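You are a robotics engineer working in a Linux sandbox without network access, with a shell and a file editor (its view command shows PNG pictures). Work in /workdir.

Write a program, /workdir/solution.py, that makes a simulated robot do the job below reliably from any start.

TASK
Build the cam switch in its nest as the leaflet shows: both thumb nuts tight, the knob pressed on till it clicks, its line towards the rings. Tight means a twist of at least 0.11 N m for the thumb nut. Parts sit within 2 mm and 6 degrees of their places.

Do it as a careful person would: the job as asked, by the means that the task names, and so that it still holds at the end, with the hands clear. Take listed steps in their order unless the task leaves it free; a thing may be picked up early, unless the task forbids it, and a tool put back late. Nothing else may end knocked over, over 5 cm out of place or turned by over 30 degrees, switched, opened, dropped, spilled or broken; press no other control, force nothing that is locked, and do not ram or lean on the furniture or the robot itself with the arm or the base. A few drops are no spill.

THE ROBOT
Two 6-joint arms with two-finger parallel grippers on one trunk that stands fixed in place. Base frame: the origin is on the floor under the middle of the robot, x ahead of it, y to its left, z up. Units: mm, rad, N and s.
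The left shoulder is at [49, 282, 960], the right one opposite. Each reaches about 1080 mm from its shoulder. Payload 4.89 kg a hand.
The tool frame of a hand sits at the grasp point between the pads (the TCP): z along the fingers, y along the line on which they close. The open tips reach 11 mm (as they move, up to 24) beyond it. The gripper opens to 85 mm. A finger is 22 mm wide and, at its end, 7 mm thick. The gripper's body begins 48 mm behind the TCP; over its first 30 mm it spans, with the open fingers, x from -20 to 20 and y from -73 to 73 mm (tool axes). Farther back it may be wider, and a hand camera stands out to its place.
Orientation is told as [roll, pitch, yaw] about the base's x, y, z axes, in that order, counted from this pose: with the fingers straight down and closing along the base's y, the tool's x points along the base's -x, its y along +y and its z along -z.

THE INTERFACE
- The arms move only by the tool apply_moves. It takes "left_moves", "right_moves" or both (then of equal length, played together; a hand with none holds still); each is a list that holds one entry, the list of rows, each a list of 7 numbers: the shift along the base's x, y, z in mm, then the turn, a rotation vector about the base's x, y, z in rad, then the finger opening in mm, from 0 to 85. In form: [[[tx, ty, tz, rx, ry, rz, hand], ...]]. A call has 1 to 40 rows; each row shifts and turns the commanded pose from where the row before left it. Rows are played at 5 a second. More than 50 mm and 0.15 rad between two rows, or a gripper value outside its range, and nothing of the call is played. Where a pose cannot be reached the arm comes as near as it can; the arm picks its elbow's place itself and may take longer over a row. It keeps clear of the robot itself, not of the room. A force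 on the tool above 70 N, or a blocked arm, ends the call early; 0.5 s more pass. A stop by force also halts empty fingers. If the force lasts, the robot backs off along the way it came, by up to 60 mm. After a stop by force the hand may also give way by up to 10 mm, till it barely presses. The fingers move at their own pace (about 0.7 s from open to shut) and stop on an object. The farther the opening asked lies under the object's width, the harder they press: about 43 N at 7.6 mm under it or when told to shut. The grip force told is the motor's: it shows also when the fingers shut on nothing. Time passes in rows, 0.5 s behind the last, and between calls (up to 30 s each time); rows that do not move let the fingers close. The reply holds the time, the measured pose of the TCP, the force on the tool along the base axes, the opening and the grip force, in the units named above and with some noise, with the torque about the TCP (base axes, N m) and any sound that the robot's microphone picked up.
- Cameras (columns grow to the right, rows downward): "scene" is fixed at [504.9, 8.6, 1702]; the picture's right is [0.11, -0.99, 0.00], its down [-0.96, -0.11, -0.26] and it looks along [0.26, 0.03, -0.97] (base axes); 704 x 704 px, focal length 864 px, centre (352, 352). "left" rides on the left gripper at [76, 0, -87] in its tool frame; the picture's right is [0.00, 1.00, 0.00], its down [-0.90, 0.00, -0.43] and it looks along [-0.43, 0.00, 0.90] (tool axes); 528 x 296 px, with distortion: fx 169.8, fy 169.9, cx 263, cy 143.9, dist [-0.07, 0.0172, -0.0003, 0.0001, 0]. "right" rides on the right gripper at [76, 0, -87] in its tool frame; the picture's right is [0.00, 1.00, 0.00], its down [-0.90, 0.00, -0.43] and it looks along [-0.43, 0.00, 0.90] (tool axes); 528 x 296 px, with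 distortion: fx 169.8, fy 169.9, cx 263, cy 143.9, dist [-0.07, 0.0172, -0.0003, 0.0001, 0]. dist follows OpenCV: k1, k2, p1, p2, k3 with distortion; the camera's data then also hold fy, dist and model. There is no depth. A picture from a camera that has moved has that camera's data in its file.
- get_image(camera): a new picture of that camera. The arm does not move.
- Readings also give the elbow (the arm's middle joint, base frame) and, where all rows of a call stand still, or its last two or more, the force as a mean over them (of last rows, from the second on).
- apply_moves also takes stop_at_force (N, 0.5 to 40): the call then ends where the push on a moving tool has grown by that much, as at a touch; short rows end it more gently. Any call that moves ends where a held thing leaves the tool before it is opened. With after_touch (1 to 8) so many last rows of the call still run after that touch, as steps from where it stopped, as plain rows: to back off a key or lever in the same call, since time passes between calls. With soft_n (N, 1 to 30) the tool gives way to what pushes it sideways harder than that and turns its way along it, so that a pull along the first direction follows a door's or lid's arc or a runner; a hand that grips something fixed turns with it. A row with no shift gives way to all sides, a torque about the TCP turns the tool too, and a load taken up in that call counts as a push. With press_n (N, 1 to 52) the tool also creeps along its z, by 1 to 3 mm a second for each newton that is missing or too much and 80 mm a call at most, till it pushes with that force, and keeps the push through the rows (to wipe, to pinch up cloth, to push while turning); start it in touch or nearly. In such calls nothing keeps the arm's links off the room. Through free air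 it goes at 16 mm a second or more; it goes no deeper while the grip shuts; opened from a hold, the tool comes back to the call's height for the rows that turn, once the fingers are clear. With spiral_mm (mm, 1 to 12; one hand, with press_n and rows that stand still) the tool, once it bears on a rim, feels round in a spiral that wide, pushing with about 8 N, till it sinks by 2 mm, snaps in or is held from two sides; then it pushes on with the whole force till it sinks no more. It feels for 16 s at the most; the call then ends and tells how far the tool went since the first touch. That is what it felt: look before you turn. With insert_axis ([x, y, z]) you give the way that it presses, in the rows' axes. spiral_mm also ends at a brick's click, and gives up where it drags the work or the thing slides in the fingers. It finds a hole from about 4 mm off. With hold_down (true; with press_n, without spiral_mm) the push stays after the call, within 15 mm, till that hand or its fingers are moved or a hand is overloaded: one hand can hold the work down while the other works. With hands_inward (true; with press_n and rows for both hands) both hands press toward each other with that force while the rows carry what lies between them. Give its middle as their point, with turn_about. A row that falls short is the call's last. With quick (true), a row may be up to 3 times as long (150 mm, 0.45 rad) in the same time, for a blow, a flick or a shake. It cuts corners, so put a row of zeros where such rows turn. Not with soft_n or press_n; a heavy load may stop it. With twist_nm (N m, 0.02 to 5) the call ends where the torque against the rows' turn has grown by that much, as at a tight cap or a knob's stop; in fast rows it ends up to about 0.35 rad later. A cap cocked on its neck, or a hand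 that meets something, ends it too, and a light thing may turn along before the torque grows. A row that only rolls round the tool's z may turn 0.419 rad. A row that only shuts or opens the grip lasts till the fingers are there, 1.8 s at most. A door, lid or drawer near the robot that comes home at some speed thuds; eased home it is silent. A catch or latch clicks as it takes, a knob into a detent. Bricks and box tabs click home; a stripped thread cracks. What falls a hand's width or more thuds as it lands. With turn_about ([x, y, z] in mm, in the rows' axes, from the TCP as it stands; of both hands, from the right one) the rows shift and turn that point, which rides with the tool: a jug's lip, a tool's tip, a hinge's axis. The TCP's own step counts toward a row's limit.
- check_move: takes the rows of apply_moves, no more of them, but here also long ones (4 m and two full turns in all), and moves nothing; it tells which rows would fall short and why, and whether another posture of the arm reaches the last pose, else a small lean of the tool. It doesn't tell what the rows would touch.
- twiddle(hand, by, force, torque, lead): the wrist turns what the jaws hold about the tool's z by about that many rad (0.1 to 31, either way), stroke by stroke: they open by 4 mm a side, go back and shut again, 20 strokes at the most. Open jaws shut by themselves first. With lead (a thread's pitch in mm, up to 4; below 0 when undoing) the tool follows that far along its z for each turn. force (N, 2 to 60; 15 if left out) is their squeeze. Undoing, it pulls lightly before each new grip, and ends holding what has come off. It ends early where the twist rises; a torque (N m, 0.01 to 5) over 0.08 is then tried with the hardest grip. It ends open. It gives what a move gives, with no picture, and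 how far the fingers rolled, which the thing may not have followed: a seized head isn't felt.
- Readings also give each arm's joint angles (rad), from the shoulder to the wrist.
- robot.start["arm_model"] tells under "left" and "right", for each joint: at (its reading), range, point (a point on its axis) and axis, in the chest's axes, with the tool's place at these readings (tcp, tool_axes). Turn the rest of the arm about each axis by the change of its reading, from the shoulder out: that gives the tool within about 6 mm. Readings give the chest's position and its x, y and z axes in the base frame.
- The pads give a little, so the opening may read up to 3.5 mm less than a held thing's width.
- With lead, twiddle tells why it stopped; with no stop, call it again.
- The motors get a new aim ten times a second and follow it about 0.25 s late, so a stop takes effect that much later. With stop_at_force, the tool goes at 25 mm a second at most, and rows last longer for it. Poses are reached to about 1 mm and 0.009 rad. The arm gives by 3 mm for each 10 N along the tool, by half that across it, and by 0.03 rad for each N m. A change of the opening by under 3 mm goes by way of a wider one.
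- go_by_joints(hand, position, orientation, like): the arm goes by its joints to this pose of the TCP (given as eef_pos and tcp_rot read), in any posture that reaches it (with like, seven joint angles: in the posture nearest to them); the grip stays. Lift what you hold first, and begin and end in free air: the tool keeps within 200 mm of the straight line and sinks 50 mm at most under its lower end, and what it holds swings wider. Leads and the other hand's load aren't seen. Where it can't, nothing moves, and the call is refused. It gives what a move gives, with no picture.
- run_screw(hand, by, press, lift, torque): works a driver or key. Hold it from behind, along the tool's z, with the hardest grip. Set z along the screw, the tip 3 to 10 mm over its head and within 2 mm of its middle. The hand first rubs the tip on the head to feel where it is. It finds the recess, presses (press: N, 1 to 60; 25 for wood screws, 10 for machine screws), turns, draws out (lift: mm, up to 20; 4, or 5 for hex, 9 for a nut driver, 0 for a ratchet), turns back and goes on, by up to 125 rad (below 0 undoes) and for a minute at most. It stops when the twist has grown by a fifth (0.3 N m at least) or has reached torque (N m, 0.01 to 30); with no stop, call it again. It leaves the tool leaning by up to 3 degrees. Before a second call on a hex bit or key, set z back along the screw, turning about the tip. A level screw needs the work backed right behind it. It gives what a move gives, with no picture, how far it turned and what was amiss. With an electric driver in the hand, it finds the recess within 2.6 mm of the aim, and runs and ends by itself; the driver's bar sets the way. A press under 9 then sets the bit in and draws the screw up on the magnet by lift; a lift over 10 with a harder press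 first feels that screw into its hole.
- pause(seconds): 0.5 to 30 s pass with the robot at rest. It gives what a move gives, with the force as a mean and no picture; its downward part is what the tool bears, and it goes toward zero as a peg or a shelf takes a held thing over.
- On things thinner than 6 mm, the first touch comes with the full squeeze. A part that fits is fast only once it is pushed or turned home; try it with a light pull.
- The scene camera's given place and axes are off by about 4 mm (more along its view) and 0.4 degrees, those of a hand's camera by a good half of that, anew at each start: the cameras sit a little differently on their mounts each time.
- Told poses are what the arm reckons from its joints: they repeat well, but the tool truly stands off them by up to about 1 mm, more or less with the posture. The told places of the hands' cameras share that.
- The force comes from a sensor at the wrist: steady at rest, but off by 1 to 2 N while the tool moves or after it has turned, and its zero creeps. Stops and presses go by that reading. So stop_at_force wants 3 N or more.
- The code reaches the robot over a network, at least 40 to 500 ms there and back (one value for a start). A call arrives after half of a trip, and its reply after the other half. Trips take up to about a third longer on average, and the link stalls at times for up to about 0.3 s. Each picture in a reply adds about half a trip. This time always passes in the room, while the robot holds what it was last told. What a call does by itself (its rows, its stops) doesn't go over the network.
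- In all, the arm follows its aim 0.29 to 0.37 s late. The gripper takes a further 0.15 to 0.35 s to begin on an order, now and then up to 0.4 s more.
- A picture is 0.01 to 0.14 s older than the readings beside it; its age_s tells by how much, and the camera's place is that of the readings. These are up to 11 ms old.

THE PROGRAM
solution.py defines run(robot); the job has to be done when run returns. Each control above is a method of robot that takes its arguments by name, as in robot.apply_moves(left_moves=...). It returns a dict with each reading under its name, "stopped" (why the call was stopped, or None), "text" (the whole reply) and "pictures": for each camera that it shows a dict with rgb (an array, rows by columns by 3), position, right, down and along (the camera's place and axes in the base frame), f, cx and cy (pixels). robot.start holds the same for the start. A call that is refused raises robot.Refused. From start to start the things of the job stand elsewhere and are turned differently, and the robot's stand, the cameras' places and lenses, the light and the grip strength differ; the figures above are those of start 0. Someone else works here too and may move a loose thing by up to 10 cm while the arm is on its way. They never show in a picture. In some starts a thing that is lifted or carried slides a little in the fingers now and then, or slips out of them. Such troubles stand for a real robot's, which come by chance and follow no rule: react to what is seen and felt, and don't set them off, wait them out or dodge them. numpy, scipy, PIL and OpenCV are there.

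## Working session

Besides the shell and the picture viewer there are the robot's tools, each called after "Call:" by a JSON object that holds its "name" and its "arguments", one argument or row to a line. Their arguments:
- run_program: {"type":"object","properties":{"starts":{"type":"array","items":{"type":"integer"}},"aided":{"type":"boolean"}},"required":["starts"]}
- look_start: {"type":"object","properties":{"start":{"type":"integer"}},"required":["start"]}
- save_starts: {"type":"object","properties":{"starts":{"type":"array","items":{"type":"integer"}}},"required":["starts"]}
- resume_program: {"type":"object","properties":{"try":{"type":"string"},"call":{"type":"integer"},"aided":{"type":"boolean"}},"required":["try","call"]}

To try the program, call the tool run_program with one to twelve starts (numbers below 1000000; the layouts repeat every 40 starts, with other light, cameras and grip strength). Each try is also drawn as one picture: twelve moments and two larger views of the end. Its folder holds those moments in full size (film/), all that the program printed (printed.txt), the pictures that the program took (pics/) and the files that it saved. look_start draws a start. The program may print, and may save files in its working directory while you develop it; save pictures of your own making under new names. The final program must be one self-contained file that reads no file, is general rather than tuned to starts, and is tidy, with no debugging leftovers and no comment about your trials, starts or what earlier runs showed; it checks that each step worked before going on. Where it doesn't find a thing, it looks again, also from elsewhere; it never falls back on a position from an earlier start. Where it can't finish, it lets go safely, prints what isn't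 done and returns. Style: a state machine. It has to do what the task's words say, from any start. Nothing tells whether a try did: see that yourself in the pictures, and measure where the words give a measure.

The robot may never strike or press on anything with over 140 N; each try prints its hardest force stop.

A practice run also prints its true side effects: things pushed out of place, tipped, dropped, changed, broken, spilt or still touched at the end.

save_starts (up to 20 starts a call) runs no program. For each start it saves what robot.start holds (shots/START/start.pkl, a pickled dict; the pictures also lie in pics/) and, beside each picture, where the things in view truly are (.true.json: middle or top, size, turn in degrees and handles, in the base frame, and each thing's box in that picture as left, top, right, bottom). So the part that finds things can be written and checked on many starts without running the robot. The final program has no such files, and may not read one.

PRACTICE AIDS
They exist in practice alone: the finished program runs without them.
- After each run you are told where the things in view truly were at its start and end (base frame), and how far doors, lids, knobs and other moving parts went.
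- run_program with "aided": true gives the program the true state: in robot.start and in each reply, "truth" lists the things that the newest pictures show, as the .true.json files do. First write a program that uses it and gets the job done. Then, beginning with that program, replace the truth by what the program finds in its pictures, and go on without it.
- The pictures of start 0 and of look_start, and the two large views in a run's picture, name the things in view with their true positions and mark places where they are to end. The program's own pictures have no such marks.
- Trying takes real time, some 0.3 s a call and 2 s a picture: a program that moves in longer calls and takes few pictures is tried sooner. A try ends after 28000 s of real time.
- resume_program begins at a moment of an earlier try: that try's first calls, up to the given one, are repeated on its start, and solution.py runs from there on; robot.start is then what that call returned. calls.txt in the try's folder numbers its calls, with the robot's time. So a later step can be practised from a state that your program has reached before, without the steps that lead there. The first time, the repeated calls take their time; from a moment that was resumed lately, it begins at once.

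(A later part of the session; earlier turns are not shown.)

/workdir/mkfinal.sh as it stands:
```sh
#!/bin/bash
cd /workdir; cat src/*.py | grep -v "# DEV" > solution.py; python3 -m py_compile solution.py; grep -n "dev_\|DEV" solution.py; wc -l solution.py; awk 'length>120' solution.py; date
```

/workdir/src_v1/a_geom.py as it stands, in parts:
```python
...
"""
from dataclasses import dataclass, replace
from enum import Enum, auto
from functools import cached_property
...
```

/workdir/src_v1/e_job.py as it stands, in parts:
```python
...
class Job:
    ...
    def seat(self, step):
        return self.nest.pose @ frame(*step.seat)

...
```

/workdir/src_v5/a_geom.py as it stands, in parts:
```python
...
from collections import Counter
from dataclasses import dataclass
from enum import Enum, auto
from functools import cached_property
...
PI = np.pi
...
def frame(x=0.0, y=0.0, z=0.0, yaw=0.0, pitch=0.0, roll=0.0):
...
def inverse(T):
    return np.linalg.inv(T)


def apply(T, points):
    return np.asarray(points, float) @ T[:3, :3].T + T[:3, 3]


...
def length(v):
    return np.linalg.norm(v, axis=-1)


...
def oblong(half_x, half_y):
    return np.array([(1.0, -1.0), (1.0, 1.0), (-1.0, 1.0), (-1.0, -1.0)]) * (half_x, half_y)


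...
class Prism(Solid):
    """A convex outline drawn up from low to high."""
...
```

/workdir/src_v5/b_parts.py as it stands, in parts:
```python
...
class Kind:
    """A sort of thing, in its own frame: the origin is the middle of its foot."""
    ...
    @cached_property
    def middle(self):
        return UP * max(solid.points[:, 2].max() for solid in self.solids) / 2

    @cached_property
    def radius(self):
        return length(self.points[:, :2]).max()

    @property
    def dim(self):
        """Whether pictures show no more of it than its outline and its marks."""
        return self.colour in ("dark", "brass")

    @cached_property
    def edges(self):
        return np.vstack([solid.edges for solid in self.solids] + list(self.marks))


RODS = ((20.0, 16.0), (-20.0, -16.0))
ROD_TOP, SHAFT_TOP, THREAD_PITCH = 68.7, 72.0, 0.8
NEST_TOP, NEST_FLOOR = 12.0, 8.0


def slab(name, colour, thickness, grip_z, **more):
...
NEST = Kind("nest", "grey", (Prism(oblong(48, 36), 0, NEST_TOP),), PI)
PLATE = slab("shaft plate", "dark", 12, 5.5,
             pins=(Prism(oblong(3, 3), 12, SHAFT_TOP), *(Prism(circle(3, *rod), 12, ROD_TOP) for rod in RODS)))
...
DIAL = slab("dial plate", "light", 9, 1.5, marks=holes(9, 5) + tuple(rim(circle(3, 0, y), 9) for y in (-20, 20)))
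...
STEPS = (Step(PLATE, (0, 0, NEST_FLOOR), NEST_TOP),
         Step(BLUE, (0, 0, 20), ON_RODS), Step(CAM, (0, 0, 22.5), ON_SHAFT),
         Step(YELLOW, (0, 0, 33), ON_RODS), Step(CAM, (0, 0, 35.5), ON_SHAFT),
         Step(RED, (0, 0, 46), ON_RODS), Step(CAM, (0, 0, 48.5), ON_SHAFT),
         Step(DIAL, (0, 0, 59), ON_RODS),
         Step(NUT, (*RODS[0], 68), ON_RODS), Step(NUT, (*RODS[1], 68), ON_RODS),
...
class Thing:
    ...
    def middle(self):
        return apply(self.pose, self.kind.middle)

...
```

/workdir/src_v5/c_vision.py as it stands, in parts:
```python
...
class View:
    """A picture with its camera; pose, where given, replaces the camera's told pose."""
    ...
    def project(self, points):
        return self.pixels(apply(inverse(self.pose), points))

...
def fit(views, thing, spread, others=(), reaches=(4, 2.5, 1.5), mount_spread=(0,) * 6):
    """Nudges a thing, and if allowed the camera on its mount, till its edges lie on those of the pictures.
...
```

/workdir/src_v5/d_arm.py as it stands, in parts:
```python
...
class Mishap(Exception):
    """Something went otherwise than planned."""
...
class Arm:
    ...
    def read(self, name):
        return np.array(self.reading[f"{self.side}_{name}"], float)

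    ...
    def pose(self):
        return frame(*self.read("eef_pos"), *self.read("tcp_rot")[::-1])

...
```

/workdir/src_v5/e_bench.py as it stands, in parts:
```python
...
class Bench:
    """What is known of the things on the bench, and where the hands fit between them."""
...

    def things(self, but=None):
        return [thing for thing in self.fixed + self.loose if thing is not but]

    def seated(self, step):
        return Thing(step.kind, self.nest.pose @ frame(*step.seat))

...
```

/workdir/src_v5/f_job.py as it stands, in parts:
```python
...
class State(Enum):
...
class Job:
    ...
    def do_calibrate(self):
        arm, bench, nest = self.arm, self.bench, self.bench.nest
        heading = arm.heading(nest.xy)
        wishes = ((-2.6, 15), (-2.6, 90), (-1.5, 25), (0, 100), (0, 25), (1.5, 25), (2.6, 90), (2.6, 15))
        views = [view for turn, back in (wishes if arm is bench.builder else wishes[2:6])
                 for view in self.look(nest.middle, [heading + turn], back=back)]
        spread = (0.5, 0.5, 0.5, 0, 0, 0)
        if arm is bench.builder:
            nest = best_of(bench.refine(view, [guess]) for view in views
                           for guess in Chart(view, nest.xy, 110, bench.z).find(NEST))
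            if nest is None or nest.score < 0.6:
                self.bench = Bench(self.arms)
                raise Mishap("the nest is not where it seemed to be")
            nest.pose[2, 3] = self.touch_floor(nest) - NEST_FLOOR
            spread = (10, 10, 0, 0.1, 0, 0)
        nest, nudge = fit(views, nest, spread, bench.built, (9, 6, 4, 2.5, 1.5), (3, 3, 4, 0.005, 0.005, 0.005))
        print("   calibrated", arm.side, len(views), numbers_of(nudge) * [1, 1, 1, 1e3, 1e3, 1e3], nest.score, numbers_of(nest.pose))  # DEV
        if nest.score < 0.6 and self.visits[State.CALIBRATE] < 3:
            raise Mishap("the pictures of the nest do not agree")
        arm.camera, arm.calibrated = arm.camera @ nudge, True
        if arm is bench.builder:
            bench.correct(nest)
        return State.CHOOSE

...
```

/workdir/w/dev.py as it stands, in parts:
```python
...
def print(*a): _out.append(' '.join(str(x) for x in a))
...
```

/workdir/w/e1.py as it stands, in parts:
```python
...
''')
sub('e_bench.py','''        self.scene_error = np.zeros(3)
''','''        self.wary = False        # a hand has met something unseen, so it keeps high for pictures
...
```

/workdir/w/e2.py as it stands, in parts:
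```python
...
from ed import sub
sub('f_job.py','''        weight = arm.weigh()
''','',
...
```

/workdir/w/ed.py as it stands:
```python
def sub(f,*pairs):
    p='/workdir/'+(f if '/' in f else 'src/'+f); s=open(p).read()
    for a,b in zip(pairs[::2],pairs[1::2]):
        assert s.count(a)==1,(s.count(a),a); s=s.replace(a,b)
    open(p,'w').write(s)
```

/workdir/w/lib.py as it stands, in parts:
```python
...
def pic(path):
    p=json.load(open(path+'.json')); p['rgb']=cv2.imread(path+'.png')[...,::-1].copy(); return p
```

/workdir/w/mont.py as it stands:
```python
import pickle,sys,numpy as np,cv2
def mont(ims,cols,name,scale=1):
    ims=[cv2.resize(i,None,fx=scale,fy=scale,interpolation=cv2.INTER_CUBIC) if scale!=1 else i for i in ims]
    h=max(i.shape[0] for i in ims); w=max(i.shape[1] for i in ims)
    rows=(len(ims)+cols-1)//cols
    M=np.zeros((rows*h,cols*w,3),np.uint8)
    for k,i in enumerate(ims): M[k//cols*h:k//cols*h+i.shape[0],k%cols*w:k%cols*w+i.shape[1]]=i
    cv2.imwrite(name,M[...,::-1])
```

```bash
cd /workdir && cat > w/t_calset.py <<'E'
exec(open('w/lib.py').read())
import os
S=[]
for f in sorted(glob.glob('runs/*/log.pkl')):
    run=os.path.dirname(f)
    if not os.path.exists(run+'/dev.txt'): continue
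    txt=open(run+'/dev.txt').read()
    m=re.findall(r'calibrated (\w+) (\d+) \[(.*?)\] ([\d.]+) \[(.*?)\]',txt)
    if len(m)!=2: continue
    try:
        L=pickle.load(open(f,'rb'))
    except Exception as e:
        continue
    states=[(int(x[3]),x[1],int(x[2])) for x in re.finditer(r'^([A-Z]+) step (\d+) call (\d+)',txt,re.M)]
    side=m[1][0]; pics=[]; step=None
    for i,(n,k,rep) in enumerate(L):
        if n=='get_image' and k['camera']==side:
            st=[s for s in states if s[0]<i][-1]
            if st[1]=='CALIBRATE':
                pics.append(rep['pictures'][side]); step=st[2]
    if len(pics)==4:
        S.append((run,step,np.array(m[0][4].split(),float),np.array(m[1][2].split(),float),float(m[1][3]),pics))
d='runs/033_start51002/pics/'
S.append(('51002',5,np.array([815.17,-60.78,730,PI/2,0,0]),np.zeros(6),0,[pic(d+f'{n:03d}_left') for n in (182,184,186,189)]))
pickle.dump(S,open('w/calset.pkl','wb'))
print(len(S),Counter(s[1] for s in S))
for s in S:
    if s[4]<0.98: print(s[:2],s[3],round(s[4],2))
E
time python3 w/t_calset.py
```

```text
71 Counter({0: 27, 6: 11, 5: 10, 1: 6, 4: 5, 3: 4, 2: 3, 7: 3, 9: 2})
('runs/012_start5', 6) [-2.58 -2.23  3.26 -1.91  5.88  4.25] 0.94
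('runs/013_start18', 6) [ 0.25  0.42 -0.97 -2.85 -0.88  3.28] 0.89
('runs/013_start2', 5) [ 1.33 -0.2  -0.49  1.94  1.33  2.  ] 0.98
('runs/013_start7', 6) [-0.61 -0.52 -2.74  2.08  0.72 -0.17] 0.95
('runs/013_start8', 7) [-0.79  1.64 -1.31  1.93  5.18  0.83] 0.94
('runs/014_start8', 7) [-0.33  1.82 -1.62  2.58  2.71  1.13] 0.94
('runs/019_start88', 7) [-0.26  0.75 -4.13  1.76  3.78 -1.11] 0.93
('runs/019_start97', 6) [ 3.26 -0.22  4.99  0.26  2.17  0.27] 0.94
('runs/019_start98', 6) [-0.29 -0.19  5.45  0.88 -5.93  2.27] 0.96
('runs/026_start136', 5) [ 1.1   0.58  4.75 -0.39  2.01  2.13] 0.97
('runs/026_start218', 6) [-3.09  1.17 -5.14  4.51 -3.1   1.4 ] 0.93
('runs/026_start225', 9) [-1.44 -0.49  0.61 -4.27  0.32  1.99] 0.92
('runs/027_start17', 6) [-1.04 -0.29  3.45 -0.71  1.68  5.51] 0.91
('runs/031_start266', 9) [ 0.86  1.88 -4.65 -4.04 -0.3   5.47] 0.91
('runs/031_start267', 6) [-0.21  2.02 -1.11  3.82 -2.56 -0.68] 0.94
('runs/031_start268', 6) [-1.1  -0.83  0.35 -1.93  2.26 -1.62] 0.9
('51002', 5) [0. 0. 0. 0. 0. 0.] 0
real	0m19.128s
user	0m2.851s
sys	0m2.603s
```

```bash
cd /workdir && cat > w/t_cal.py <<'E'
exec(open('w/lib.py').read())
S=pickle.load(open('w/calset.pkl','rb'))
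R=(9,6,4,2.5,1.5); M=(3,3,4,.005,.005,.005); SP=(.5,.5,.5,0,0,0)
rng=np.random.default_rng(int(sys.argv[1]))
res=[]
for run,step,n6,nud,score,pics in S:
    if step<2: continue
    b=Bench([]); b.nest=nest=Thing(NEST,frame(*n6[:3],PI/2)); built=[b.seated(s) for s in STEPS[:step]]
    base=[View(p,None,165) for p in pics]
    ref=max((fit(base,nest,SP,built,R[i:],M) for i in range(3)),key=lambda f:f[0].score)
    for trial in range(3):
        err=frame(*rng.normal(size=6)*[2.2,2.2,3.5,.003,.003,.004]) if trial else inverse(ref[1])
        views=[View(p,v.pose@ref[1]@err,165) for p,v in zip(pics,base)]
        for v,w in zip(views,base): v.__dict__['grain']=w.grain
        fits=[fit(views,nest,SP,built,R[i:],M) for i in range(3)]
        def off(f):
            D=err@f[1]; return length(apply(D,[0,0,150])-[0,0,150])
        best=max(fits,key=lambda f:f[0].score)
        row=[off(f) for f in fits+[best]]+[f[0].score for f in fits+[best]]
        res.append(row)
        if max(row[:4])>2.5: print(run,step,trial,np.array(row),flush=True)
res=np.array(res); print(len(res),(res[:,:4]>2.5).sum(0),'least good score',res[res[:,3]<2.5,7].min())
E
export OMP_NUM_THREADS=1 OPENBLAS_NUM_THREADS=1; (time python3 w/t_cal.py 1 > w/cal1.txt) & python3 w/t_cal.py 2 > w/cal2.txt; wait; cat w/cal1.txt w/cal2.txt
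```

```text
runs/011_start2 5 1 [ 1.1   1.11 12.16  1.1   0.99  0.99  0.64  0.99]
runs/011_start2 5 2 [0.12 0.12 7.43 0.12 1.   1.   0.48 1.  ]
runs/013_start18 6 1 [0.13 0.1  8.32 0.13 0.87 0.86 0.44 0.87]
runs/014_start8 7 1 [0.17 0.17 3.22 0.17 0.93 0.94 0.68 0.94]
runs/026_start225 9 2 [0.06 0.05 3.68 0.06 0.98 0.98 0.76 0.98]
51002 5 0 [15.01  0.    0.    0.    0.66  0.99  1.    1.  ]
114 [1 0 5 0] least good score 0.8659420289855072
runs/011_start2 5 1 [16.62 11.32  3.19 11.32  0.58  0.61  0.56  0.61]
runs/013_start2 5 2 [19.22  0.13  0.12  0.12  0.64  0.98  0.98  0.98]
runs/014_start8 7 2 [0.23 0.23 4.13 0.23 0.93 0.93 0.55 0.93]
runs/031_start0 4 1 [0.06 0.07 4.43 0.06 0.99 0.99 0.67 0.99]
runs/031_start0 4 2 [0.06 0.06 4.55 0.06 0.99 0.99 0.67 0.99]
51002 5 0 [15.01  0.    0.    0.    0.66  0.99  1.    1.  ]
51002 5 1 [ 0.22 11.75  2.87  0.22  0.99  0.7   0.79  0.99]
51002 5 2 [15.81 15.63 12.35 12.35  0.68  0.68  0.7   0.7 ]
114 [4 3 6 2] least good score 0.8861940298507462
real	0m49.064s
user	0m48.519s
sys	0m0.143s
```

```bash
cd /workdir && cat > w/t_cal2.py <<'E'
exec(open('w/lib.py').read())
S=pickle.load(open('w/calset.pkl','rb'))
R=(9,6,4,2.5,1.5); M=(3,3,4,.005,.005,.005); SP=(.5,.5,.5,0,0,0)
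rng=np.random.default_rng(int(sys.argv[1]))
res=[]
for run,step,n6,nud,score,pics in S:
    if step<2: continue
    b=Bench([]); b.nest=nest=Thing(NEST,frame(*n6[:3],PI/2)); built=[b.seated(s) for s in STEPS[:step]]
    top=max(t.pose[2,3]+2*t.kind.middle[2] for t in built if t.kind.radius>30)-n6[2]
    whole=Thing(Kind('w','grey',NEST.solids+(Prism(oblong(28,24),NEST_FLOOR,top),),PI),nest.pose)
    base=[View(p,None,165) for p in pics]
    ref=max((fit(base,nest,SP,built,R[i:],M) for i in range(3)),key=lambda f:f[0].score)
    for trial in range(3 if step!=5 else 8):
        err=frame(*rng.normal(size=6)*[2.2,2.2,3.5,.003,.003,.004]) if trial else inverse(ref[1])
        views=[View(p,v.pose@ref[1]@err,165) for p,v in zip(pics,base)]
        for v,w in zip(views,base): v.__dict__['grain']=w.grain
        fits=[fit(views,whole,SP,(),R[i:],M) for i in range(3)]
        def off(f):
            D=err@f[1]; return length(apply(D,[0,0,150])-[0,0,150])
        best=max(fits,key=lambda f:f[0].score)
        row=[off(f) for f in fits+[best]]+[f[0].score for f in fits+[best]]
        res.append(row)
        if max(row[:4])>2.5: print(run,step,trial,np.array(row),flush=True)
res=np.array(res); print(len(res),(res[:,:4]>2.5).sum(0),'least good score',res[res[:,3]<2.5,7].min(),np.percentile(res[:,3],[50,90,100]))
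E
export OMP_NUM_THREADS=1 OPENBLAS_NUM_THREADS=1; (time python3 w/t_cal2.py 1 > w/cal1.txt) & python3 w/t_cal2.py 2 > w/cal2.txt; wait; cat w/cal1.txt w/cal2.txt
```

```text
runs/011_start2 5 1 [0.79 0.79 8.02 0.79 0.98 0.97 0.64 0.98]
runs/012_start16 5 6 [0.1  0.11 3.99 0.1  0.98 0.98 0.57 0.98]
runs/013_start16 5 5 [0.75 0.76 2.79 0.75 0.97 0.97 0.59 0.97]
runs/019_start88 7 1 [0.41 0.4  2.87 0.4  0.91 0.91 0.68 0.91]
runs/026_start225 9 1 [0.6  0.61 7.9  0.6  0.93 0.93 0.51 0.93]
runs/026_start225 9 2 [0.46 0.46 3.31 0.46 0.93 0.93 0.48 0.93]
runs/031_start16 5 1 [ 0.21  0.21 10.04  0.21  0.99  0.99  0.63  0.99]
runs/031_start271 5 3 [0.39 0.38 5.37 0.38 0.93 0.94 0.64 0.94]
runs/031_start271 5 6 [ 0.49 12.81 10.19  0.49  0.95  0.64  0.3   0.95]
51002 5 2 [0.72 0.71 5.69 0.71 0.98 0.98 0.67 0.98]
164 [ 0  1 10  0] least good score 0.8380765456329735 [0.49 0.93 1.49]
runs/011_start2 5 1 [0.98 0.98 8.01 0.98 0.98 0.98 0.54 0.98]
runs/011_start2 5 5 [0.87 0.83 8.12 0.87 0.98 0.98 0.54 0.98]
runs/013_start18 6 2 [0.5  0.5  3.56 0.5  0.89 0.89 0.64 0.89]
runs/014_start8 7 2 [0.89 0.89 3.26 0.89 0.88 0.88 0.63 0.88]
runs/015_start16 5 1 [0.42 0.41 5.18 0.41 0.97 0.97 0.62 0.97]
runs/019_start97 6 1 [0.31 0.31 5.97 0.31 0.94 0.94 0.51 0.94]
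runs/026_start136 5 6 [0.29 0.29 7.03 0.29 0.97 0.97 0.52 0.97]
runs/026_start218 6 2 [0.4  0.42 5.61 0.42 0.86 0.86 0.56 0.86]
runs/031_start264 6 1 [0.49 5.4  7.42 0.49 0.88 0.59 0.56 0.88]
51002 5 2 [0.76 0.77 5.72 0.76 0.98 0.98 0.68 0.98]
164 [ 0  1 10  0] least good score 0.8385826771653543 [0.5  0.95 1.53]
real	1m23.539s
user	1m21.288s
sys	0m0.139s
```

```bash
cd /workdir && grep -h "calibrated" runs/*/dev.txt | awk '$3>4' | sed 's/.*\] \(0\.[0-9]*\|1\.0\) \[.*/\1/' | sort -n | head -5; cat w/ed.py; grep -n "oblong(28, 24)" src/*.py
```

```text
0.9711934156378601
0.98114689709348
0.9865771812080537
0.9866247049567269
0.9893092105263158
def sub(f,*pairs):
    p='/workdir/'+(f if '/' in f else 'src/'+f); s=open(p).read()
    for a,b in zip(pairs[::2],pairs[1::2]):
        assert s.count(a)==1,(s.count(a),a); s=s.replace(a,b)
    open(p,'w').write(s)
src/b_parts.py:58:    return Kind(name, colour, (Prism(oblong(28, 24), 0, thickness),), PI, grip_z=grip_z,
```

```bash
cd /workdir && cat > w/e_cal.py <<'E'
import sys; sys.path.insert(0,'w')
from ed import sub
sub('b_parts.py',
"NEST_TOP, NEST_FLOOR = 12.0, 8.0\n","NEST_TOP, NEST_FLOOR = 12.0, 8.0\nSLAB = oblong(28, 24)\n",
"(Prism(oblong(28, 24), 0, thickness),)","(Prism(SLAB, 0, thickness),)")
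sub('a_geom.py',"from dataclasses import dataclass\n","from dataclasses import dataclass, replace\n")
sub('e_bench.py',
'''    def things(self, but=None):
''','''    @property
    def work(self):
        """The nest and the stack of plates and decks in it, as one thing."""
        tops = [step.seat[2] + 2 * step.kind.middle[2] for step in STEPS[:len(self.built)]
                if step.kind in (PLATE, *DECKS, DIAL)]
        stack = tuple(Prism(SLAB, NEST_FLOOR, top) for top in tops[-1:])
        return Thing(replace(NEST, solids=NEST.solids + stack), self.nest.pose)

    def things(self, but=None):
''')
sub('f_job.py',
"        arm, bench, nest = self.arm, self.bench, self.bench.nest\n        heading","        arm, bench, nest = self.arm, self.bench, self.bench.work\n        heading",
"fit(views, nest, spread, bench.built, (9","fit(views, nest, spread, (), (9",
'''        if nest.score < 0.6 and self.visits[State.CALIBRATE] < 3:
            raise Mishap("the pictures of the nest do not agree")
        arm.camera, arm.calibrated = arm.camera @ nudge, True
''','''        if nest.score > 0.75:
            arm.camera = arm.camera @ nudge
        elif self.visits[State.CALIBRATE] < 3:
            raise Mishap("the pictures of the nest do not agree")
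        arm.calibrated = True
''')
E
python3 w/e_cal.py && cat > w/t_cal3.py <<'E'
exec(open('w/lib.py').read())
S=pickle.load(open('w/calset.pkl','rb'))
R=(9,6,4,2.5,1.5); M=(3,3,4,.005,.005,.005); SP=(.5,.5,.5,0,0,0)
rng=np.random.default_rng(int(sys.argv[1]))
res=[]
for run,step,n6,nud,score,pics in S:
    b=Bench([]); b.nest=nest=Thing(NEST,frame(*n6[:3],PI/2)); b.built=built=[b.seated(s) for s in STEPS[:step]]
    whole=b.work
    base=[View(p,None,165) for p in pics]
    ref=max((fit(base,nest,SP,built,R[i:],M) for i in range(3)),key=lambda f:f[0].score)
    for trial in range(3 if step!=1 else 8):
        err=frame(*rng.normal(size=6)*[2.2,2.2,3.5,.003,.003,.004]) if trial else inverse(ref[1])
        views=[View(p,v.pose@ref[1]@err,165) for p,v in zip(pics,base)]
        for v,w in zip(views,base): v.__dict__['grain']=w.grain
        f=fit(views,whole,SP,(),R,M)
        D=err@f[1]; row=[step,length(apply(D,[0,0,150])-[0,0,150]),f[0].score]
        res.append(row)
        if row[1]>2 or row[2]<0.82: print(run,step,trial,np.array(row),flush=True)
res=np.array(res)
for s in np.unique(res[:,0]): r=res[res[:,0]==s]; print(s,len(r),r[:,1].max().round(2),r[:,2].min().round(2))
E
export OMP_NUM_THREADS=1 OPENBLAS_NUM_THREADS=1; (time python3 w/t_cal3.py 3 > w/cal1.txt) & python3 w/t_cal3.py 4 > w/cal2.txt; wait; cat w/cal1.txt w/cal2.txt
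```

```text
0.0 81 0.62 0.99
1.0 48 0.72 0.94
2.0 9 0.6 0.93
3.0 12 1.02 0.89
4.0 15 1.49 0.87
5.0 30 1.5 0.84
6.0 33 0.83 0.87
7.0 9 1.05 0.9
9.0 6 0.85 0.89
0.0 81 0.63 0.99
1.0 48 0.72 0.94
2.0 9 0.58 0.93
3.0 12 1.06 0.89
4.0 15 1.33 0.87
5.0 30 1.52 0.83
6.0 33 0.8 0.88
7.0 9 1.03 0.91
9.0 6 0.91 0.89
real	1m1.482s
user	1m0.466s
sys	0m0.224s
```

```bash
cd /workdir && ./mkfinal.sh && cp solution.py final_v3.py && rm -rf src_v6 && cp -r src src_v6 && diff final_v2.py final_v3.py
```

```text
1542 solution.py
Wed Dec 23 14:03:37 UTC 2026
11c11
< from dataclasses import dataclass
---
> from dataclasses import dataclass, replace
191a192
> SLAB = oblong(28, 24)
195c196
<     return Kind(name, colour, (Prism(oblong(28, 24), 0, thickness),), PI, grip_z=grip_z,
---
>     return Kind(name, colour, (Prism(SLAB, 0, thickness),), PI, grip_z=grip_z,
887a889,896
>     @property
>     def work(self):
>         """The nest and the stack of plates and decks in it, as one thing."""
>         tops = [step.seat[2] + 2 * step.kind.middle[2] for step in STEPS[:len(self.built)]
>                 if step.kind in (PLATE, *DECKS, DIAL)]
>         stack = tuple(Prism(SLAB, NEST_FLOOR, top) for top in tops[-1:])
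>         return Thing(replace(NEST, solids=NEST.solids + stack), self.nest.pose)
> 
1291c1300
<         arm, bench, nest = self.arm, self.bench, self.bench.nest
---
>         arm, bench, nest = self.arm, self.bench, self.bench.work
1305,1306c1314,1317
<         nest, nudge = fit(views, nest, spread, bench.built, (9, 6, 4, 2.5, 1.5), (3, 3, 4, 0.005, 0.005, 0.005))
<         if nest.score < 0.6 and self.visits[State.CALIBRATE] < 3:
---
>         nest, nudge = fit(views, nest, spread, (), (9, 6, 4, 2.5, 1.5), (3, 3, 4, 0.005, 0.005, 0.005))
>         if nest.score > 0.75:
>             arm.camera = arm.camera @ nudge
>         elif self.visits[State.CALIBRATE] < 3:
1308c1319
<         arm.camera, arm.calibrated = arm.camera @ nudge, True
---
>         arm.calibrated = True
```

Call:
{"name": "run_program", "arguments": {
  "starts": [51002,120000,130041,140083,150124,160166,170208,180250,190293,200334,210376,220417]
}}

```text
start 51002: the program ran to its end; ended at 930 s after 356 calls; force stops 0; side effects: none; picture: runs/034_start51002/film.png
truly, at the start (base frame, mm): shaft plate middle [767.0, -182.0, 766.0], turned 37.0 degrees; blue contact deck middle [757.0, 194.0, 736.0], turned -72.0 degrees; switch cam middle [922.0, -49.0, 735.0], turned 127.0 degrees; yellow contact deck middle [716.0, 107.0, 736.0], turned 154.0 degrees; switch cam middle [934.0, -325.0, 735.0], turned 173.0 degrees; red contact deck middle [881.0, 90.0, 736.0], turned -127.0 degrees; switch cam middle [738.0, -289.0, 735.0], turned 127.0 degrees; dial plate middle [708.0, -45.0, 734.0], turned 47.0 degrees; thumb nut middle [685.0, -173.0, 738.0], turned 154.0 degrees; thumb nut middle [929.0, -261.0, 738.0], turned 99.0 degrees; bar knob middle [885.0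, -259.0, 743.0], turned -158.0 degrees
truly, at the end (base frame, mm): shaft plate middle [815.0, -60.0, 774.0], turned 90.0 degrees; blue contact deck middle [815.0, -59.0, 756.0], turned -90.0 degrees; switch cam middle [815.0, -60.0, 783.0], turned 90.0 degrees; yellow contact deck middle [815.0, -59.0, 769.0], turned 90.0 degrees; switch cam middle [815.0, -60.0, 770.0], turned 89.0 degrees; red contact deck middle [815.0, -59.0, 782.0], turned -90.0 degrees; dial plate middle [815.0, -59.0, 793.0], turned 90.0 degrees; thumb nut middle [831.0, -80.0, 806.0], turned 67.0 degrees; thumb nut middle [799.0, -40.0, 806.0], turned 26.0 degrees; bar knob middle [815.0, -60.0, 812.0], turned -90.0 degrees
The thumb nut took a twist of 0.22 N m.
The thumb nut took a twist of 0.22 N m.
The knob clicked.
The cam switch is built.

start 120000: the program ran to its end; ended at 1254 s after 380 calls; force stops 0; side effects: none; picture: runs/034_start120000/film.png
truly, at the start (base frame, mm): shaft plate middle [708.0, 182.0, 766.0], turned 102.0 degrees; blue contact deck middle [829.0, 336.0, 736.0], turned 62.0 degrees; switch cam middle [895.0, -184.0, 735.0], turned 140.0 degrees; yellow contact deck middle [765.0, -81.0, 736.0], turned 21.0 degrees; switch cam middle [629.0, -108.0, 735.0], turned -11.0 degrees; red contact deck middle [871.0, 165.0, 736.0], turned -134.0 degrees; switch cam middle [814.0, -155.0, 735.0], turned -111.0 degrees; dial plate middle [716.0, -221.0, 734.0], turned 98.0 degrees; thumb nut middle [795.0, 120.0, 738.0], turned 110.0 degrees; thumb nut middle [981.0, -138.0, 738.0], turned 84.0 degrees; bar knob middle [649.0, 35.0, 743.0], turned 121.0 degrees
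truly, at the end (base frame, mm): shaft plate middle [815.0, 40.0, 774.0], turned 90.0 degrees; blue contact deck middle [816.0, 40.0, 756.0], turned 90.0 degrees; yellow contact deck middle [815.0, 40.0, 769.0], turned 89.0 degrees; red contact deck middle [815.0, 39.0, 782.0], turned -90.0 degrees; dial plate middle [815.0, 39.0, 793.0], turned 90.0 degrees; thumb nut middle [799.0, 60.0, 806.0], turned 88.0 degrees; thumb nut middle [831.0, 20.0, 806.0], turned 53.0 degrees; bar knob middle [815.0, 40.0, 812.0], turned 90.0 degrees
The thumb nut took a twist of 0.17 N m.
The thumb nut took a twist of 0.17 N m.
The knob clicked.
The cam switch is built.

start 130041: the program ran to its end; ended at 1296 s after 378 calls; force stops 0; side effects: none; picture: runs/034_start130041/film.png
truly, at the start (base frame, mm): shaft plate middle [811.0, 293.0, 766.0], turned 174.0 degrees; blue contact deck middle [632.0, 161.0, 736.0], turned 155.0 degrees; switch cam middle [714.0, -234.0, 735.0], turned 75.0 degrees; yellow contact deck middle [684.0, -70.0, 736.0], turned 116.0 degrees; switch cam middle [589.0, -96.0, 735.0], turned 45.0 degrees; red contact deck middle [863.0, 118.0, 736.0], turned 8.0 degrees; switch cam middle [885.0, -218.0, 735.0], turned -180.0 degrees; dial plate middle [655.0, 46.0, 734.0], turned 14.0 degrees; thumb nut middle [778.0, -100.0, 738.0], turned 12.0 degrees; thumb nut middle [745.0, -168.0, 738.0], turned -37.0 degrees; bar knob middle [844.0, 17.0, 743.0], turned -89.0 degrees
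truly, at the end (base frame, mm): shaft plate middle [765.0, -10.0, 774.0], turned -91.0 degrees; blue contact deck middle [765.0, -10.0, 756.0], turned 89.0 degrees; yellow contact deck middle [765.0, -10.0, 769.0], turned 89.0 degrees; red contact deck middle [765.0, -10.0, 782.0], turned 89.0 degrees; dial plate middle [765.0, -10.0, 793.0], turned 88.0 degrees; thumb nut middle [781.0, -30.0, 806.0], turned -100.0 degrees; thumb nut middle [749.0, 10.0, 806.0], turned -141.0 degrees; bar knob middle [765.0, -10.0, 812.0], turned -90.0 degrees
grasp: the red deck is no longer where it was measured
The thumb nut took a twist of 0.16 N m.
The thumb nut took a twist of 0.19 N m.
The knob clicked.
The cam switch is built.

start 140083: the program ran to its end; ended at 810 s after 309 calls; force stops 0; side effects: none; picture: runs/034_start140083/film.png
truly, at the start (base frame, mm): shaft plate middle [690.0, 316.0, 766.0], turned -110.0 degrees; blue contact deck middle [809.0, 297.0, 736.0], turned 120.0 degrees; switch cam middle [855.0, 67.0, 735.0], turned 120.0 degrees; yellow contact deck middle [734.0, 435.0, 736.0], turned -28.0 degrees; switch cam middle [690.0, 34.0, 735.0], turned 72.0 degrees; red contact deck middle [639.0, 180.0, 736.0], turned 135.0 degrees; switch cam middle [722.0, 153.0, 735.0], turned -146.0 degrees; dial plate middle [823.0, -31.0, 734.0], turned -174.0 degrees; thumb nut middle [770.0, 180.0, 738.0], turned -8.0 degrees; thumb nut middle [817.0, 165.0, 738.0], turned 3.0 degrees; bar knob middle [611.0, -11.0, 743.0], turned -84.0 degrees
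truly, at the end (base frame, mm): shaft plate middle [765.0, 90.0, 774.0], turned 90.0 degrees; blue contact deck middle [765.0, 89.0, 756.0], turned 90.0 degrees; yellow contact deck middle [765.0, 89.0, 769.0], turned -90.0 degrees; red contact deck middle [765.0, 90.0, 782.0], turned 90.0 degrees; dial plate middle [765.0, 90.0, 793.0], turned 90.0 degrees; thumb nut middle [781.0, 70.0, 806.0], turned -33.0 degrees; thumb nut middle [749.0, 110.0, 806.0], turned -93.0 degrees; bar knob middle [765.0, 90.0, 812.0], turned -90.0 degrees
The thumb nut took a twist of 0.22 N m.
The thumb nut took a twist of 0.22 N m.
The knob clicked.
The cam switch is built.

start 150124: the program ran to its end; ended at 866 s after 313 calls; force stops 0; side effects: none; picture: runs/034_start150124/film.png
truly, at the start (base frame, mm): shaft plate middle [605.0, 300.0, 766.0], turned -31.0 degrees; blue contact deck middle [620.0, -40.0, 736.0], turned 138.0 degrees; switch cam middle [662.0, -129.0, 735.0], turned 48.0 degrees; yellow contact deck middle [713.0, 274.0, 736.0], turned 131.0 degrees; switch cam middle [754.0, -43.0, 735.0], turned -133.0 degrees; red contact deck middle [698.0, 404.0, 736.0], turned 47.0 degrees; switch cam middle [736.0, 4.0, 735.0], turned 91.0 degrees; dial plate middle [609.0, 209.0, 734.0], turned -104.0 degrees; thumb nut middle [550.0, 227.0, 738.0], turned -143.0 degrees; thumb nut middle [556.0, -61.0, 738.0], turned -113.0 degrees; bar knob middle [745.0, 200.0, 743.0], turned -92.0 degrees
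truly, at the end (base frame, mm): shaft plate middle [715.0, 90.0, 774.0], turned -90.0 degrees; blue contact deck middle [715.0, 89.0, 756.0], turned 90.0 degrees; yellow contact deck middle [715.0, 89.0, 769.0], turned 90.0 degrees; red contact deck middle [715.0, 90.0, 782.0], turned -90.0 degrees; dial plate middle [715.0, 90.0, 793.0], turned -90.0 degrees; thumb nut middle [731.0, 70.0, 806.0], turned 140.0 degrees; thumb nut middle [699.0, 110.0, 806.0], turned -150.0 degrees; bar knob middle [715.0, 90.0, 812.0], turned -90.0 degrees
The thumb nut took a twist of 0.22 N m.
The thumb nut took a twist of 0.22 N m.
The knob clicked.
The cam switch is built.

start 160166: the program ran to its end; ended at 1149 s after 375 calls; force stops 0; side effects: none; picture: runs/034_start160166/film.png
truly, at the start (base frame, mm): shaft plate middle [925.0, 141.0, 766.0], turned -14.0 degrees; blue contact deck middle [688.0, -46.0, 736.0], turned -90.0 degrees; switch cam middle [782.0, 177.0, 735.0], turned -23.0 degrees; yellow contact deck middle [843.0, 295.0, 736.0], turned -17.0 degrees; switch cam middle [748.0, -233.0, 735.0], turned 115.0 degrees; red contact deck middle [653.0, 162.0, 736.0], turned 26.0 degrees; switch cam middle [961.0, 53.0, 735.0], turned -87.0 degrees; dial plate middle [831.0, -177.0, 734.0], turned -76.0 degrees; thumb nut middle [661.0, -250.0, 738.0], turned -105.0 degrees; thumb nut middle [729.0, 166.0, 738.0], turned -120.0 degrees; bar knob middle [763.0, -178.0, 743.0], turned -12.0 degrees
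truly, at the end (base frame, mm): shaft plate middle [815.0, -10.0, 774.0], turned 90.0 degrees; blue contact deck middle [814.0, -10.0, 756.0], turned -90.0 degrees; yellow contact deck middle [815.0, -10.0, 769.0], turned -90.0 degrees; red contact deck middle [815.0, -10.0, 782.0], turned 90.0 degrees; switch cam middle [815.0, -10.0, 783.0], turned 180.0 degrees; dial plate middle [815.0, -10.0, 793.0], turned -90.0 degrees; thumb nut middle [799.0, 10.0, 806.0], turned 178.0 degrees; thumb nut middle [831.0, -30.0, 806.0], turned 135.0 degrees; bar knob middle [815.0, -10.0, 812.0], turned -90.0 degrees
The thumb nut took a twist of 0.22 N m.
The thumb nut took a twist of 0.22 N m.
The knob clicked.
The cam switch is built.

start 170208: the program ran to its end; ended at 1023 s after 382 calls; force stops 0; side effects: none; picture: runs/034_start170208/film.png
truly, at the start (base frame, mm): shaft plate middle [880.0, 210.0, 766.0], turned 26.0 degrees; blue contact deck middle [792.0, 256.0, 736.0], turned 97.0 degrees; switch cam middle [700.0, 122.0, 735.0], turned 171.0 degrees; yellow contact deck middle [780.0, 145.0, 736.0], turned -48.0 degrees; switch cam middle [824.0, -89.0, 735.0], turned -35.0 degrees; red contact deck middle [905.0, 376.0, 736.0], turned -121.0 degrees; switch cam middle [763.0, -127.0, 735.0], turned 178.0 degrees; dial plate middle [896.0, -100.0, 734.0], turned -149.0 degrees; thumb nut middle [738.0, -48.0, 738.0], turned 77.0 degrees; thumb nut middle [791.0, -39.0, 738.0], turned -119.0 degrees; bar knob middle [906.0, 130.0, 743.0], turned -164.0 degrees
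truly, at the end (base frame, mm): shaft plate middle [865.0, 40.0, 774.0], turned -90.0 degrees; blue contact deck middle [865.0, 39.0, 756.0], turned 90.0 degrees; yellow contact deck middle [866.0, 40.0, 769.0], turned -91.0 degrees; red contact deck middle [865.0, 40.0, 782.0], turned -91.0 degrees; dial plate middle [865.0, 40.0, 793.0], turned -91.0 degrees; thumb nut middle [881.0, 20.0, 806.0], turned 24.0 degrees; thumb nut middle [849.0, 60.0, 806.0], turned -161.0 degrees; bar knob middle [865.0, 40.0, 812.0], turned -90.0 degrees
grasp: the blue deck is no longer where it was measured
inspect: the left hand does not hold its part: it is 0.0 mm open
The thumb nut took a twist of 0.22 N m.
The thumb nut took a twist of 0.22 N m.
The knob clicked.
The cam switch is built.

start 180250: the program ran to its end; ended at 1159 s after 442 calls; force stops 0; side effects: none; picture: runs/034_start180250/film.png
truly, at the start (base frame, mm): shaft plate middle [765.0, 203.0, 766.0], turned -163.0 degrees; blue contact deck middle [786.0, 290.0, 736.0], turned 138.0 degrees; switch cam middle [763.0, -211.0, 735.0], turned -146.0 degrees; yellow contact deck middle [871.0, 112.0, 736.0], turned 163.0 degrees; switch cam middle [645.0, -113.0, 735.0], turned -38.0 degrees; red contact deck middle [661.0, 185.0, 736.0], turned -11.0 degrees; switch cam middle [982.0, -193.0, 735.0], turned -86.0 degrees; dial plate middle [723.0, 93.0, 734.0], turned 78.0 degrees; thumb nut middle [751.0, -112.0, 738.0], turned -175.0 degrees; thumb nut middle [903.0, -3.0, 738.0], turned -155.0 degrees; bar knob middle [726.0, 4.0, 743.0], turned 161.0 degrees
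truly, at the end (base frame, mm): shaft plate middle [815.0, -10.0, 774.0], turned -90.0 degrees; blue contact deck middle [815.0, -10.0, 756.0], turned 90.0 degrees; yellow contact deck middle [815.0, -10.0, 769.0], turned -90.0 degrees; switch cam middle [815.0, -10.0, 757.0], turned -90.0 degrees; red contact deck middle [815.0, -10.0, 782.0], turned -90.0 degrees; dial plate middle [815.0, -10.0, 793.0], turned 90.0 degrees; thumb nut middle [799.0, 10.0, 806.0], turned 113.0 degrees; thumb nut middle [831.0, -30.0, 806.0], turned 113.0 degrees; bar knob middle [815.0, -10.0, 812.0], turned 90.0 degrees
grasp: the blue deck is no longer where it was measured
shift: the left hand does not hold its part: it is 0.0 mm open
The thumb nut took a twist of 0.18 N m.
shift: the right hand does not hold its part: it is 0.0 mm open
The thumb nut took a twist of 0.19 N m.
The knob clicked.
The cam switch is built.

start 190293: the program ran to its end; ended at 955 s after 360 calls; force stops 0; side effects: none; picture: runs/034_start190293/film.png
truly, at the start (base frame, mm): shaft plate middle [957.0, -13.0, 766.0], turned -140.0 degrees; blue contact deck middle [877.0, 196.0, 736.0], turned 24.0 degrees; switch cam middle [884.0, -180.0, 735.0], turned 150.0 degrees; yellow contact deck middle [918.0, 313.0, 736.0], turned -16.0 degrees; switch cam middle [990.0, 125.0, 735.0], turned -127.0 degrees; red contact deck middle [722.0, 257.0, 736.0], turned 57.0 degrees; switch cam middle [882.0, -51.0, 735.0], turned 146.0 degrees; dial plate middle [722.0, 89.0, 734.0], turned 93.0 degrees; thumb nut middle [671.0, -77.0, 738.0], turned -67.0 degrees; thumb nut middle [786.0, 115.0, 738.0], turned 86.0 degrees; bar knob middle [841.0, 8.0, 743.0], turned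 -50.0 degrees
truly, at the end (base frame, mm): shaft plate middle [865.0, 90.0, 774.0], turned 90.0 degrees; blue contact deck middle [865.0, 89.0, 756.0], turned -90.0 degrees; yellow contact deck middle [865.0, 89.0, 769.0], turned -90.0 degrees; red contact deck middle [865.0, 89.0, 782.0], turned 90.0 degrees; dial plate middle [865.0, 89.0, 793.0], turned 90.0 degrees; thumb nut middle [881.0, 70.0, 806.0], turned -115.0 degrees; thumb nut middle [849.0, 109.0, 806.0], turned 22.0 degrees; bar knob middle [865.0, 90.0, 812.0], turned -90.0 degrees; lot card middle [480.0, -878.0, 901.0], turned 180.0 degrees
The thumb nut took a twist of 0.22 N m.
The thumb nut took a twist of 0.22 N m.
The knob clicked.
The cam switch is built.

start 200334: the program ran to its end; ended at 1063 s after 429 calls; force stops 0; side effects: none; picture: runs/034_start200334/film.png
truly, at the start (base frame, mm): shaft plate middle [750.0, 220.0, 766.0], turned -19.0 degrees; blue contact deck middle [567.0, 30.0, 736.0], turned 143.0 degrees; switch cam middle [510.0, -92.0, 735.0], turned -4.0 degrees; yellow contact deck middle [706.0, 302.0, 736.0], turned 153.0 degrees; switch cam middle [638.0, -17.0, 735.0], turned -151.0 degrees; red contact deck middle [736.0, -24.0, 736.0], turned -77.0 degrees; switch cam middle [752.0, -172.0, 735.0], turned 148.0 degrees; dial plate middle [571.0, 245.0, 734.0], turned -123.0 degrees; thumb nut middle [718.0, -109.0, 738.0], turned -130.0 degrees; thumb nut middle [637.0, 178.0, 738.0], turned 50.0 degrees; bar knob middle [609.0, -146.0, 743.0], turned 23.0 degrees; leaflet middle [976.0, 69.0, 863.0], turned -81.0 degrees
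truly, at the end (base frame, mm): shaft plate middle [715.0, 90.0, 774.0], turned -90.0 degrees; blue contact deck middle [715.0, 90.0, 756.0], turned 90.0 degrees; yellow contact deck middle [715.0, 90.0, 769.0], turned 90.0 degrees; red contact deck middle [715.0, 90.0, 782.0], turned -90.0 degrees; dial plate middle [715.0, 90.0, 793.0], turned -90.0 degrees; thumb nut middle [699.0, 110.0, 806.0], turned -171.0 degrees; thumb nut middle [731.0, 70.0, 806.0], turned -5.0 degrees; bar knob middle [715.0, 90.0, 812.0], turned 90.0 degrees
grasp: the cam is no longer where it was measured
inspect: the left hand does not hold its part: it is 0.0 mm open
inspect: the left hand does not hold its part: it is 16.4 mm open
The thumb nut took a twist of 0.17 N m.
The thumb nut took a twist of 0.17 N m.
The knob clicked.
The cam switch is built.

start 210376: the program ran to its end; ended at 899 s after 341 calls; force stops 0; side effects: none; picture: runs/034_start210376/film.png
truly, at the start (base frame, mm): shaft plate middle [744.0, 200.0, 766.0], turned 58.0 degrees; blue contact deck middle [657.0, -65.0, 736.0], turned 174.0 degrees; switch cam middle [789.0, -243.0, 735.0], turned -71.0 degrees; yellow contact deck middle [691.0, 113.0, 736.0], turned 5.0 degrees; switch cam middle [611.0, 6.0, 735.0], turned 50.0 degrees; red contact deck middle [709.0, 317.0, 736.0], turned -57.0 degrees; switch cam middle [653.0, -248.0, 735.0], turned 143.0 degrees; dial plate middle [810.0, -143.0, 734.0], turned 117.0 degrees; thumb nut middle [738.0, -86.0, 738.0], turned 105.0 degrees; thumb nut middle [755.0, 82.0, 738.0], turned 151.0 degrees; bar knob middle [684.0, -150.0, 743.0], turned 127.0 degrees
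truly, at the end (base frame, mm): shaft plate middle [765.0, -10.0, 774.0], turned 90.0 degrees; blue contact deck middle [765.0, -10.0, 756.0], turned -90.0 degrees; yellow contact deck middle [766.0, -10.0, 769.0], turned 89.0 degrees; red contact deck middle [766.0, -10.0, 782.0], turned -90.0 degrees; dial plate middle [766.0, -10.0, 793.0], turned 90.0 degrees; thumb nut middle [781.0, -30.0, 806.0], turned -30.0 degrees; thumb nut middle [749.0, 10.0, 806.0], turned 48.0 degrees; bar knob middle [765.0, -10.0, 812.0], turned 90.0 degrees
The thumb nut took a twist of 0.19 N m.
The thumb nut took a twist of 0.17 N m.
The knob clicked.
The cam switch is built.

start 220417: the program ran to its end; ended at 1132 s after 323 calls; force stops 0; side effects: none; picture: runs/034_start220417/film.png
truly, at the start (base frame, mm): shaft plate middle [810.0, 209.0, 766.0], turned -144.0 degrees; blue contact deck middle [613.0, 211.0, 736.0], turned -50.0 degrees; switch cam middle [767.0, -139.0, 735.0], turned 152.0 degrees; yellow contact deck middle [825.0, 383.0, 736.0], turned 73.0 degrees; switch cam middle [604.0, -2.0, 735.0], turned -78.0 degrees; red contact deck middle [668.0, 100.0, 736.0], turned 35.0 degrees; switch cam middle [861.0, -128.0, 735.0], turned 65.0 degrees; dial plate middle [815.0, -48.0, 734.0], turned -78.0 degrees; thumb nut middle [633.0, -115.0, 738.0], turned -18.0 degrees; thumb nut middle [882.0, 173.0, 738.0], turned -95.0 degrees; bar knob middle [588.0, -89.0, 743.0], turned 122.0 degrees; leaflet middle [1021.0, 36.0, 863.0], turned -93.0 degrees
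truly, at the end (base frame, mm): shaft plate middle [765.0, 90.0, 774.0], turned 90.0 degrees; blue contact deck middle [765.0, 90.0, 756.0], turned -90.0 degrees; yellow contact deck middle [765.0, 90.0, 769.0], turned 90.0 degrees; red contact deck middle [764.0, 90.0, 782.0], turned 90.0 degrees; dial plate middle [764.0, 90.0, 793.0], turned -91.0 degrees; thumb nut middle [781.0, 70.0, 806.0], turned -41.0 degrees; thumb nut middle [749.0, 110.0, 806.0], turned -149.0 degrees; bar knob middle [765.0, 90.0, 812.0], turned 90.0 degrees
The thumb nut took a twist of 0.19 N m.
The thumb nut took a twist of 0.17 N m.
The knob clicked.
The cam switch is built.
```

```bash
cd /workdir && cat w/t_end.py
```

```text
exec(open('w/lib.py').read())
nest={32:(815,-60),33:(715,-60),34:(715,-60),35:(815,90),36:(765,-10),37:(615,-60),38:(765,140),39:(865,90),1303:(815,90),2329:(765,-60),3345:(765,40),4371:(865,90)}
tiles=[]
for s,xy in nest.items():
    f=sorted(glob.glob(f'runs/032_start{s}/pics/*.png'))[-1][:-4]
    p=pic(f); v=View(p); c=v.project(np.array([[*xy,805.]]))[0]; h=48; k=330/(2*h)
    im=cv2.warpAffine(p['rgb'],np.array([[k,0,-(c[0]-h)*k],[0,k,-(c[1]-h)*k]]),(330,330),flags=cv2.INTER_CUBIC)
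    cv2.putText(im,str(s),(5,22),0,0.7,(255,0,255),2); tiles.append(im)
cv2.imwrite('w/end032.png',np.vstack([np.hstack(tiles[i:i+4]) for i in (0,4,8)])[...,::-1])
```

```bash
cd /workdir && cat > w/t_end2.py <<'E'
exec(open('w/lib.py').read())
run=sys.argv[1]; nest=eval(sys.argv[2])
tiles=[]
for s,xy in nest.items():
    f=sorted(glob.glob(f'runs/{run}_start{s}/pics/*.png'))[-1][:-4]
    p=pic(f); v=View(p); c=v.project(np.array([[*xy,805.]]))[0]; h=48; k=330/(2*h)
    im=cv2.warpAffine(p['rgb'],np.array([[k,0,-(c[0]-h)*k],[0,k,-(c[1]-h)*k]]),(330,330),flags=cv2.INTER_CUBIC)
    cv2.putText(im,str(s),(5,22),0,0.7,(255,0,255),2); tiles.append(im)
cv2.imwrite(f'w/end{run}.png',np.vstack([np.hstack(tiles[i:i+4]) for i in (0,4,8)])[...,::-1])
E
python3 w/t_end2.py 034 "{51002:(815,-60),120000:(815,40),130041:(765,-10),140083:(765,90),150124:(715,90),160166:(815,-10),170208:(865,40),180250:(815,-10),190293:(865,90),200334:(715,90),210376:(765,-10),220417:(765,90)}"
```

```text
(no output)
```

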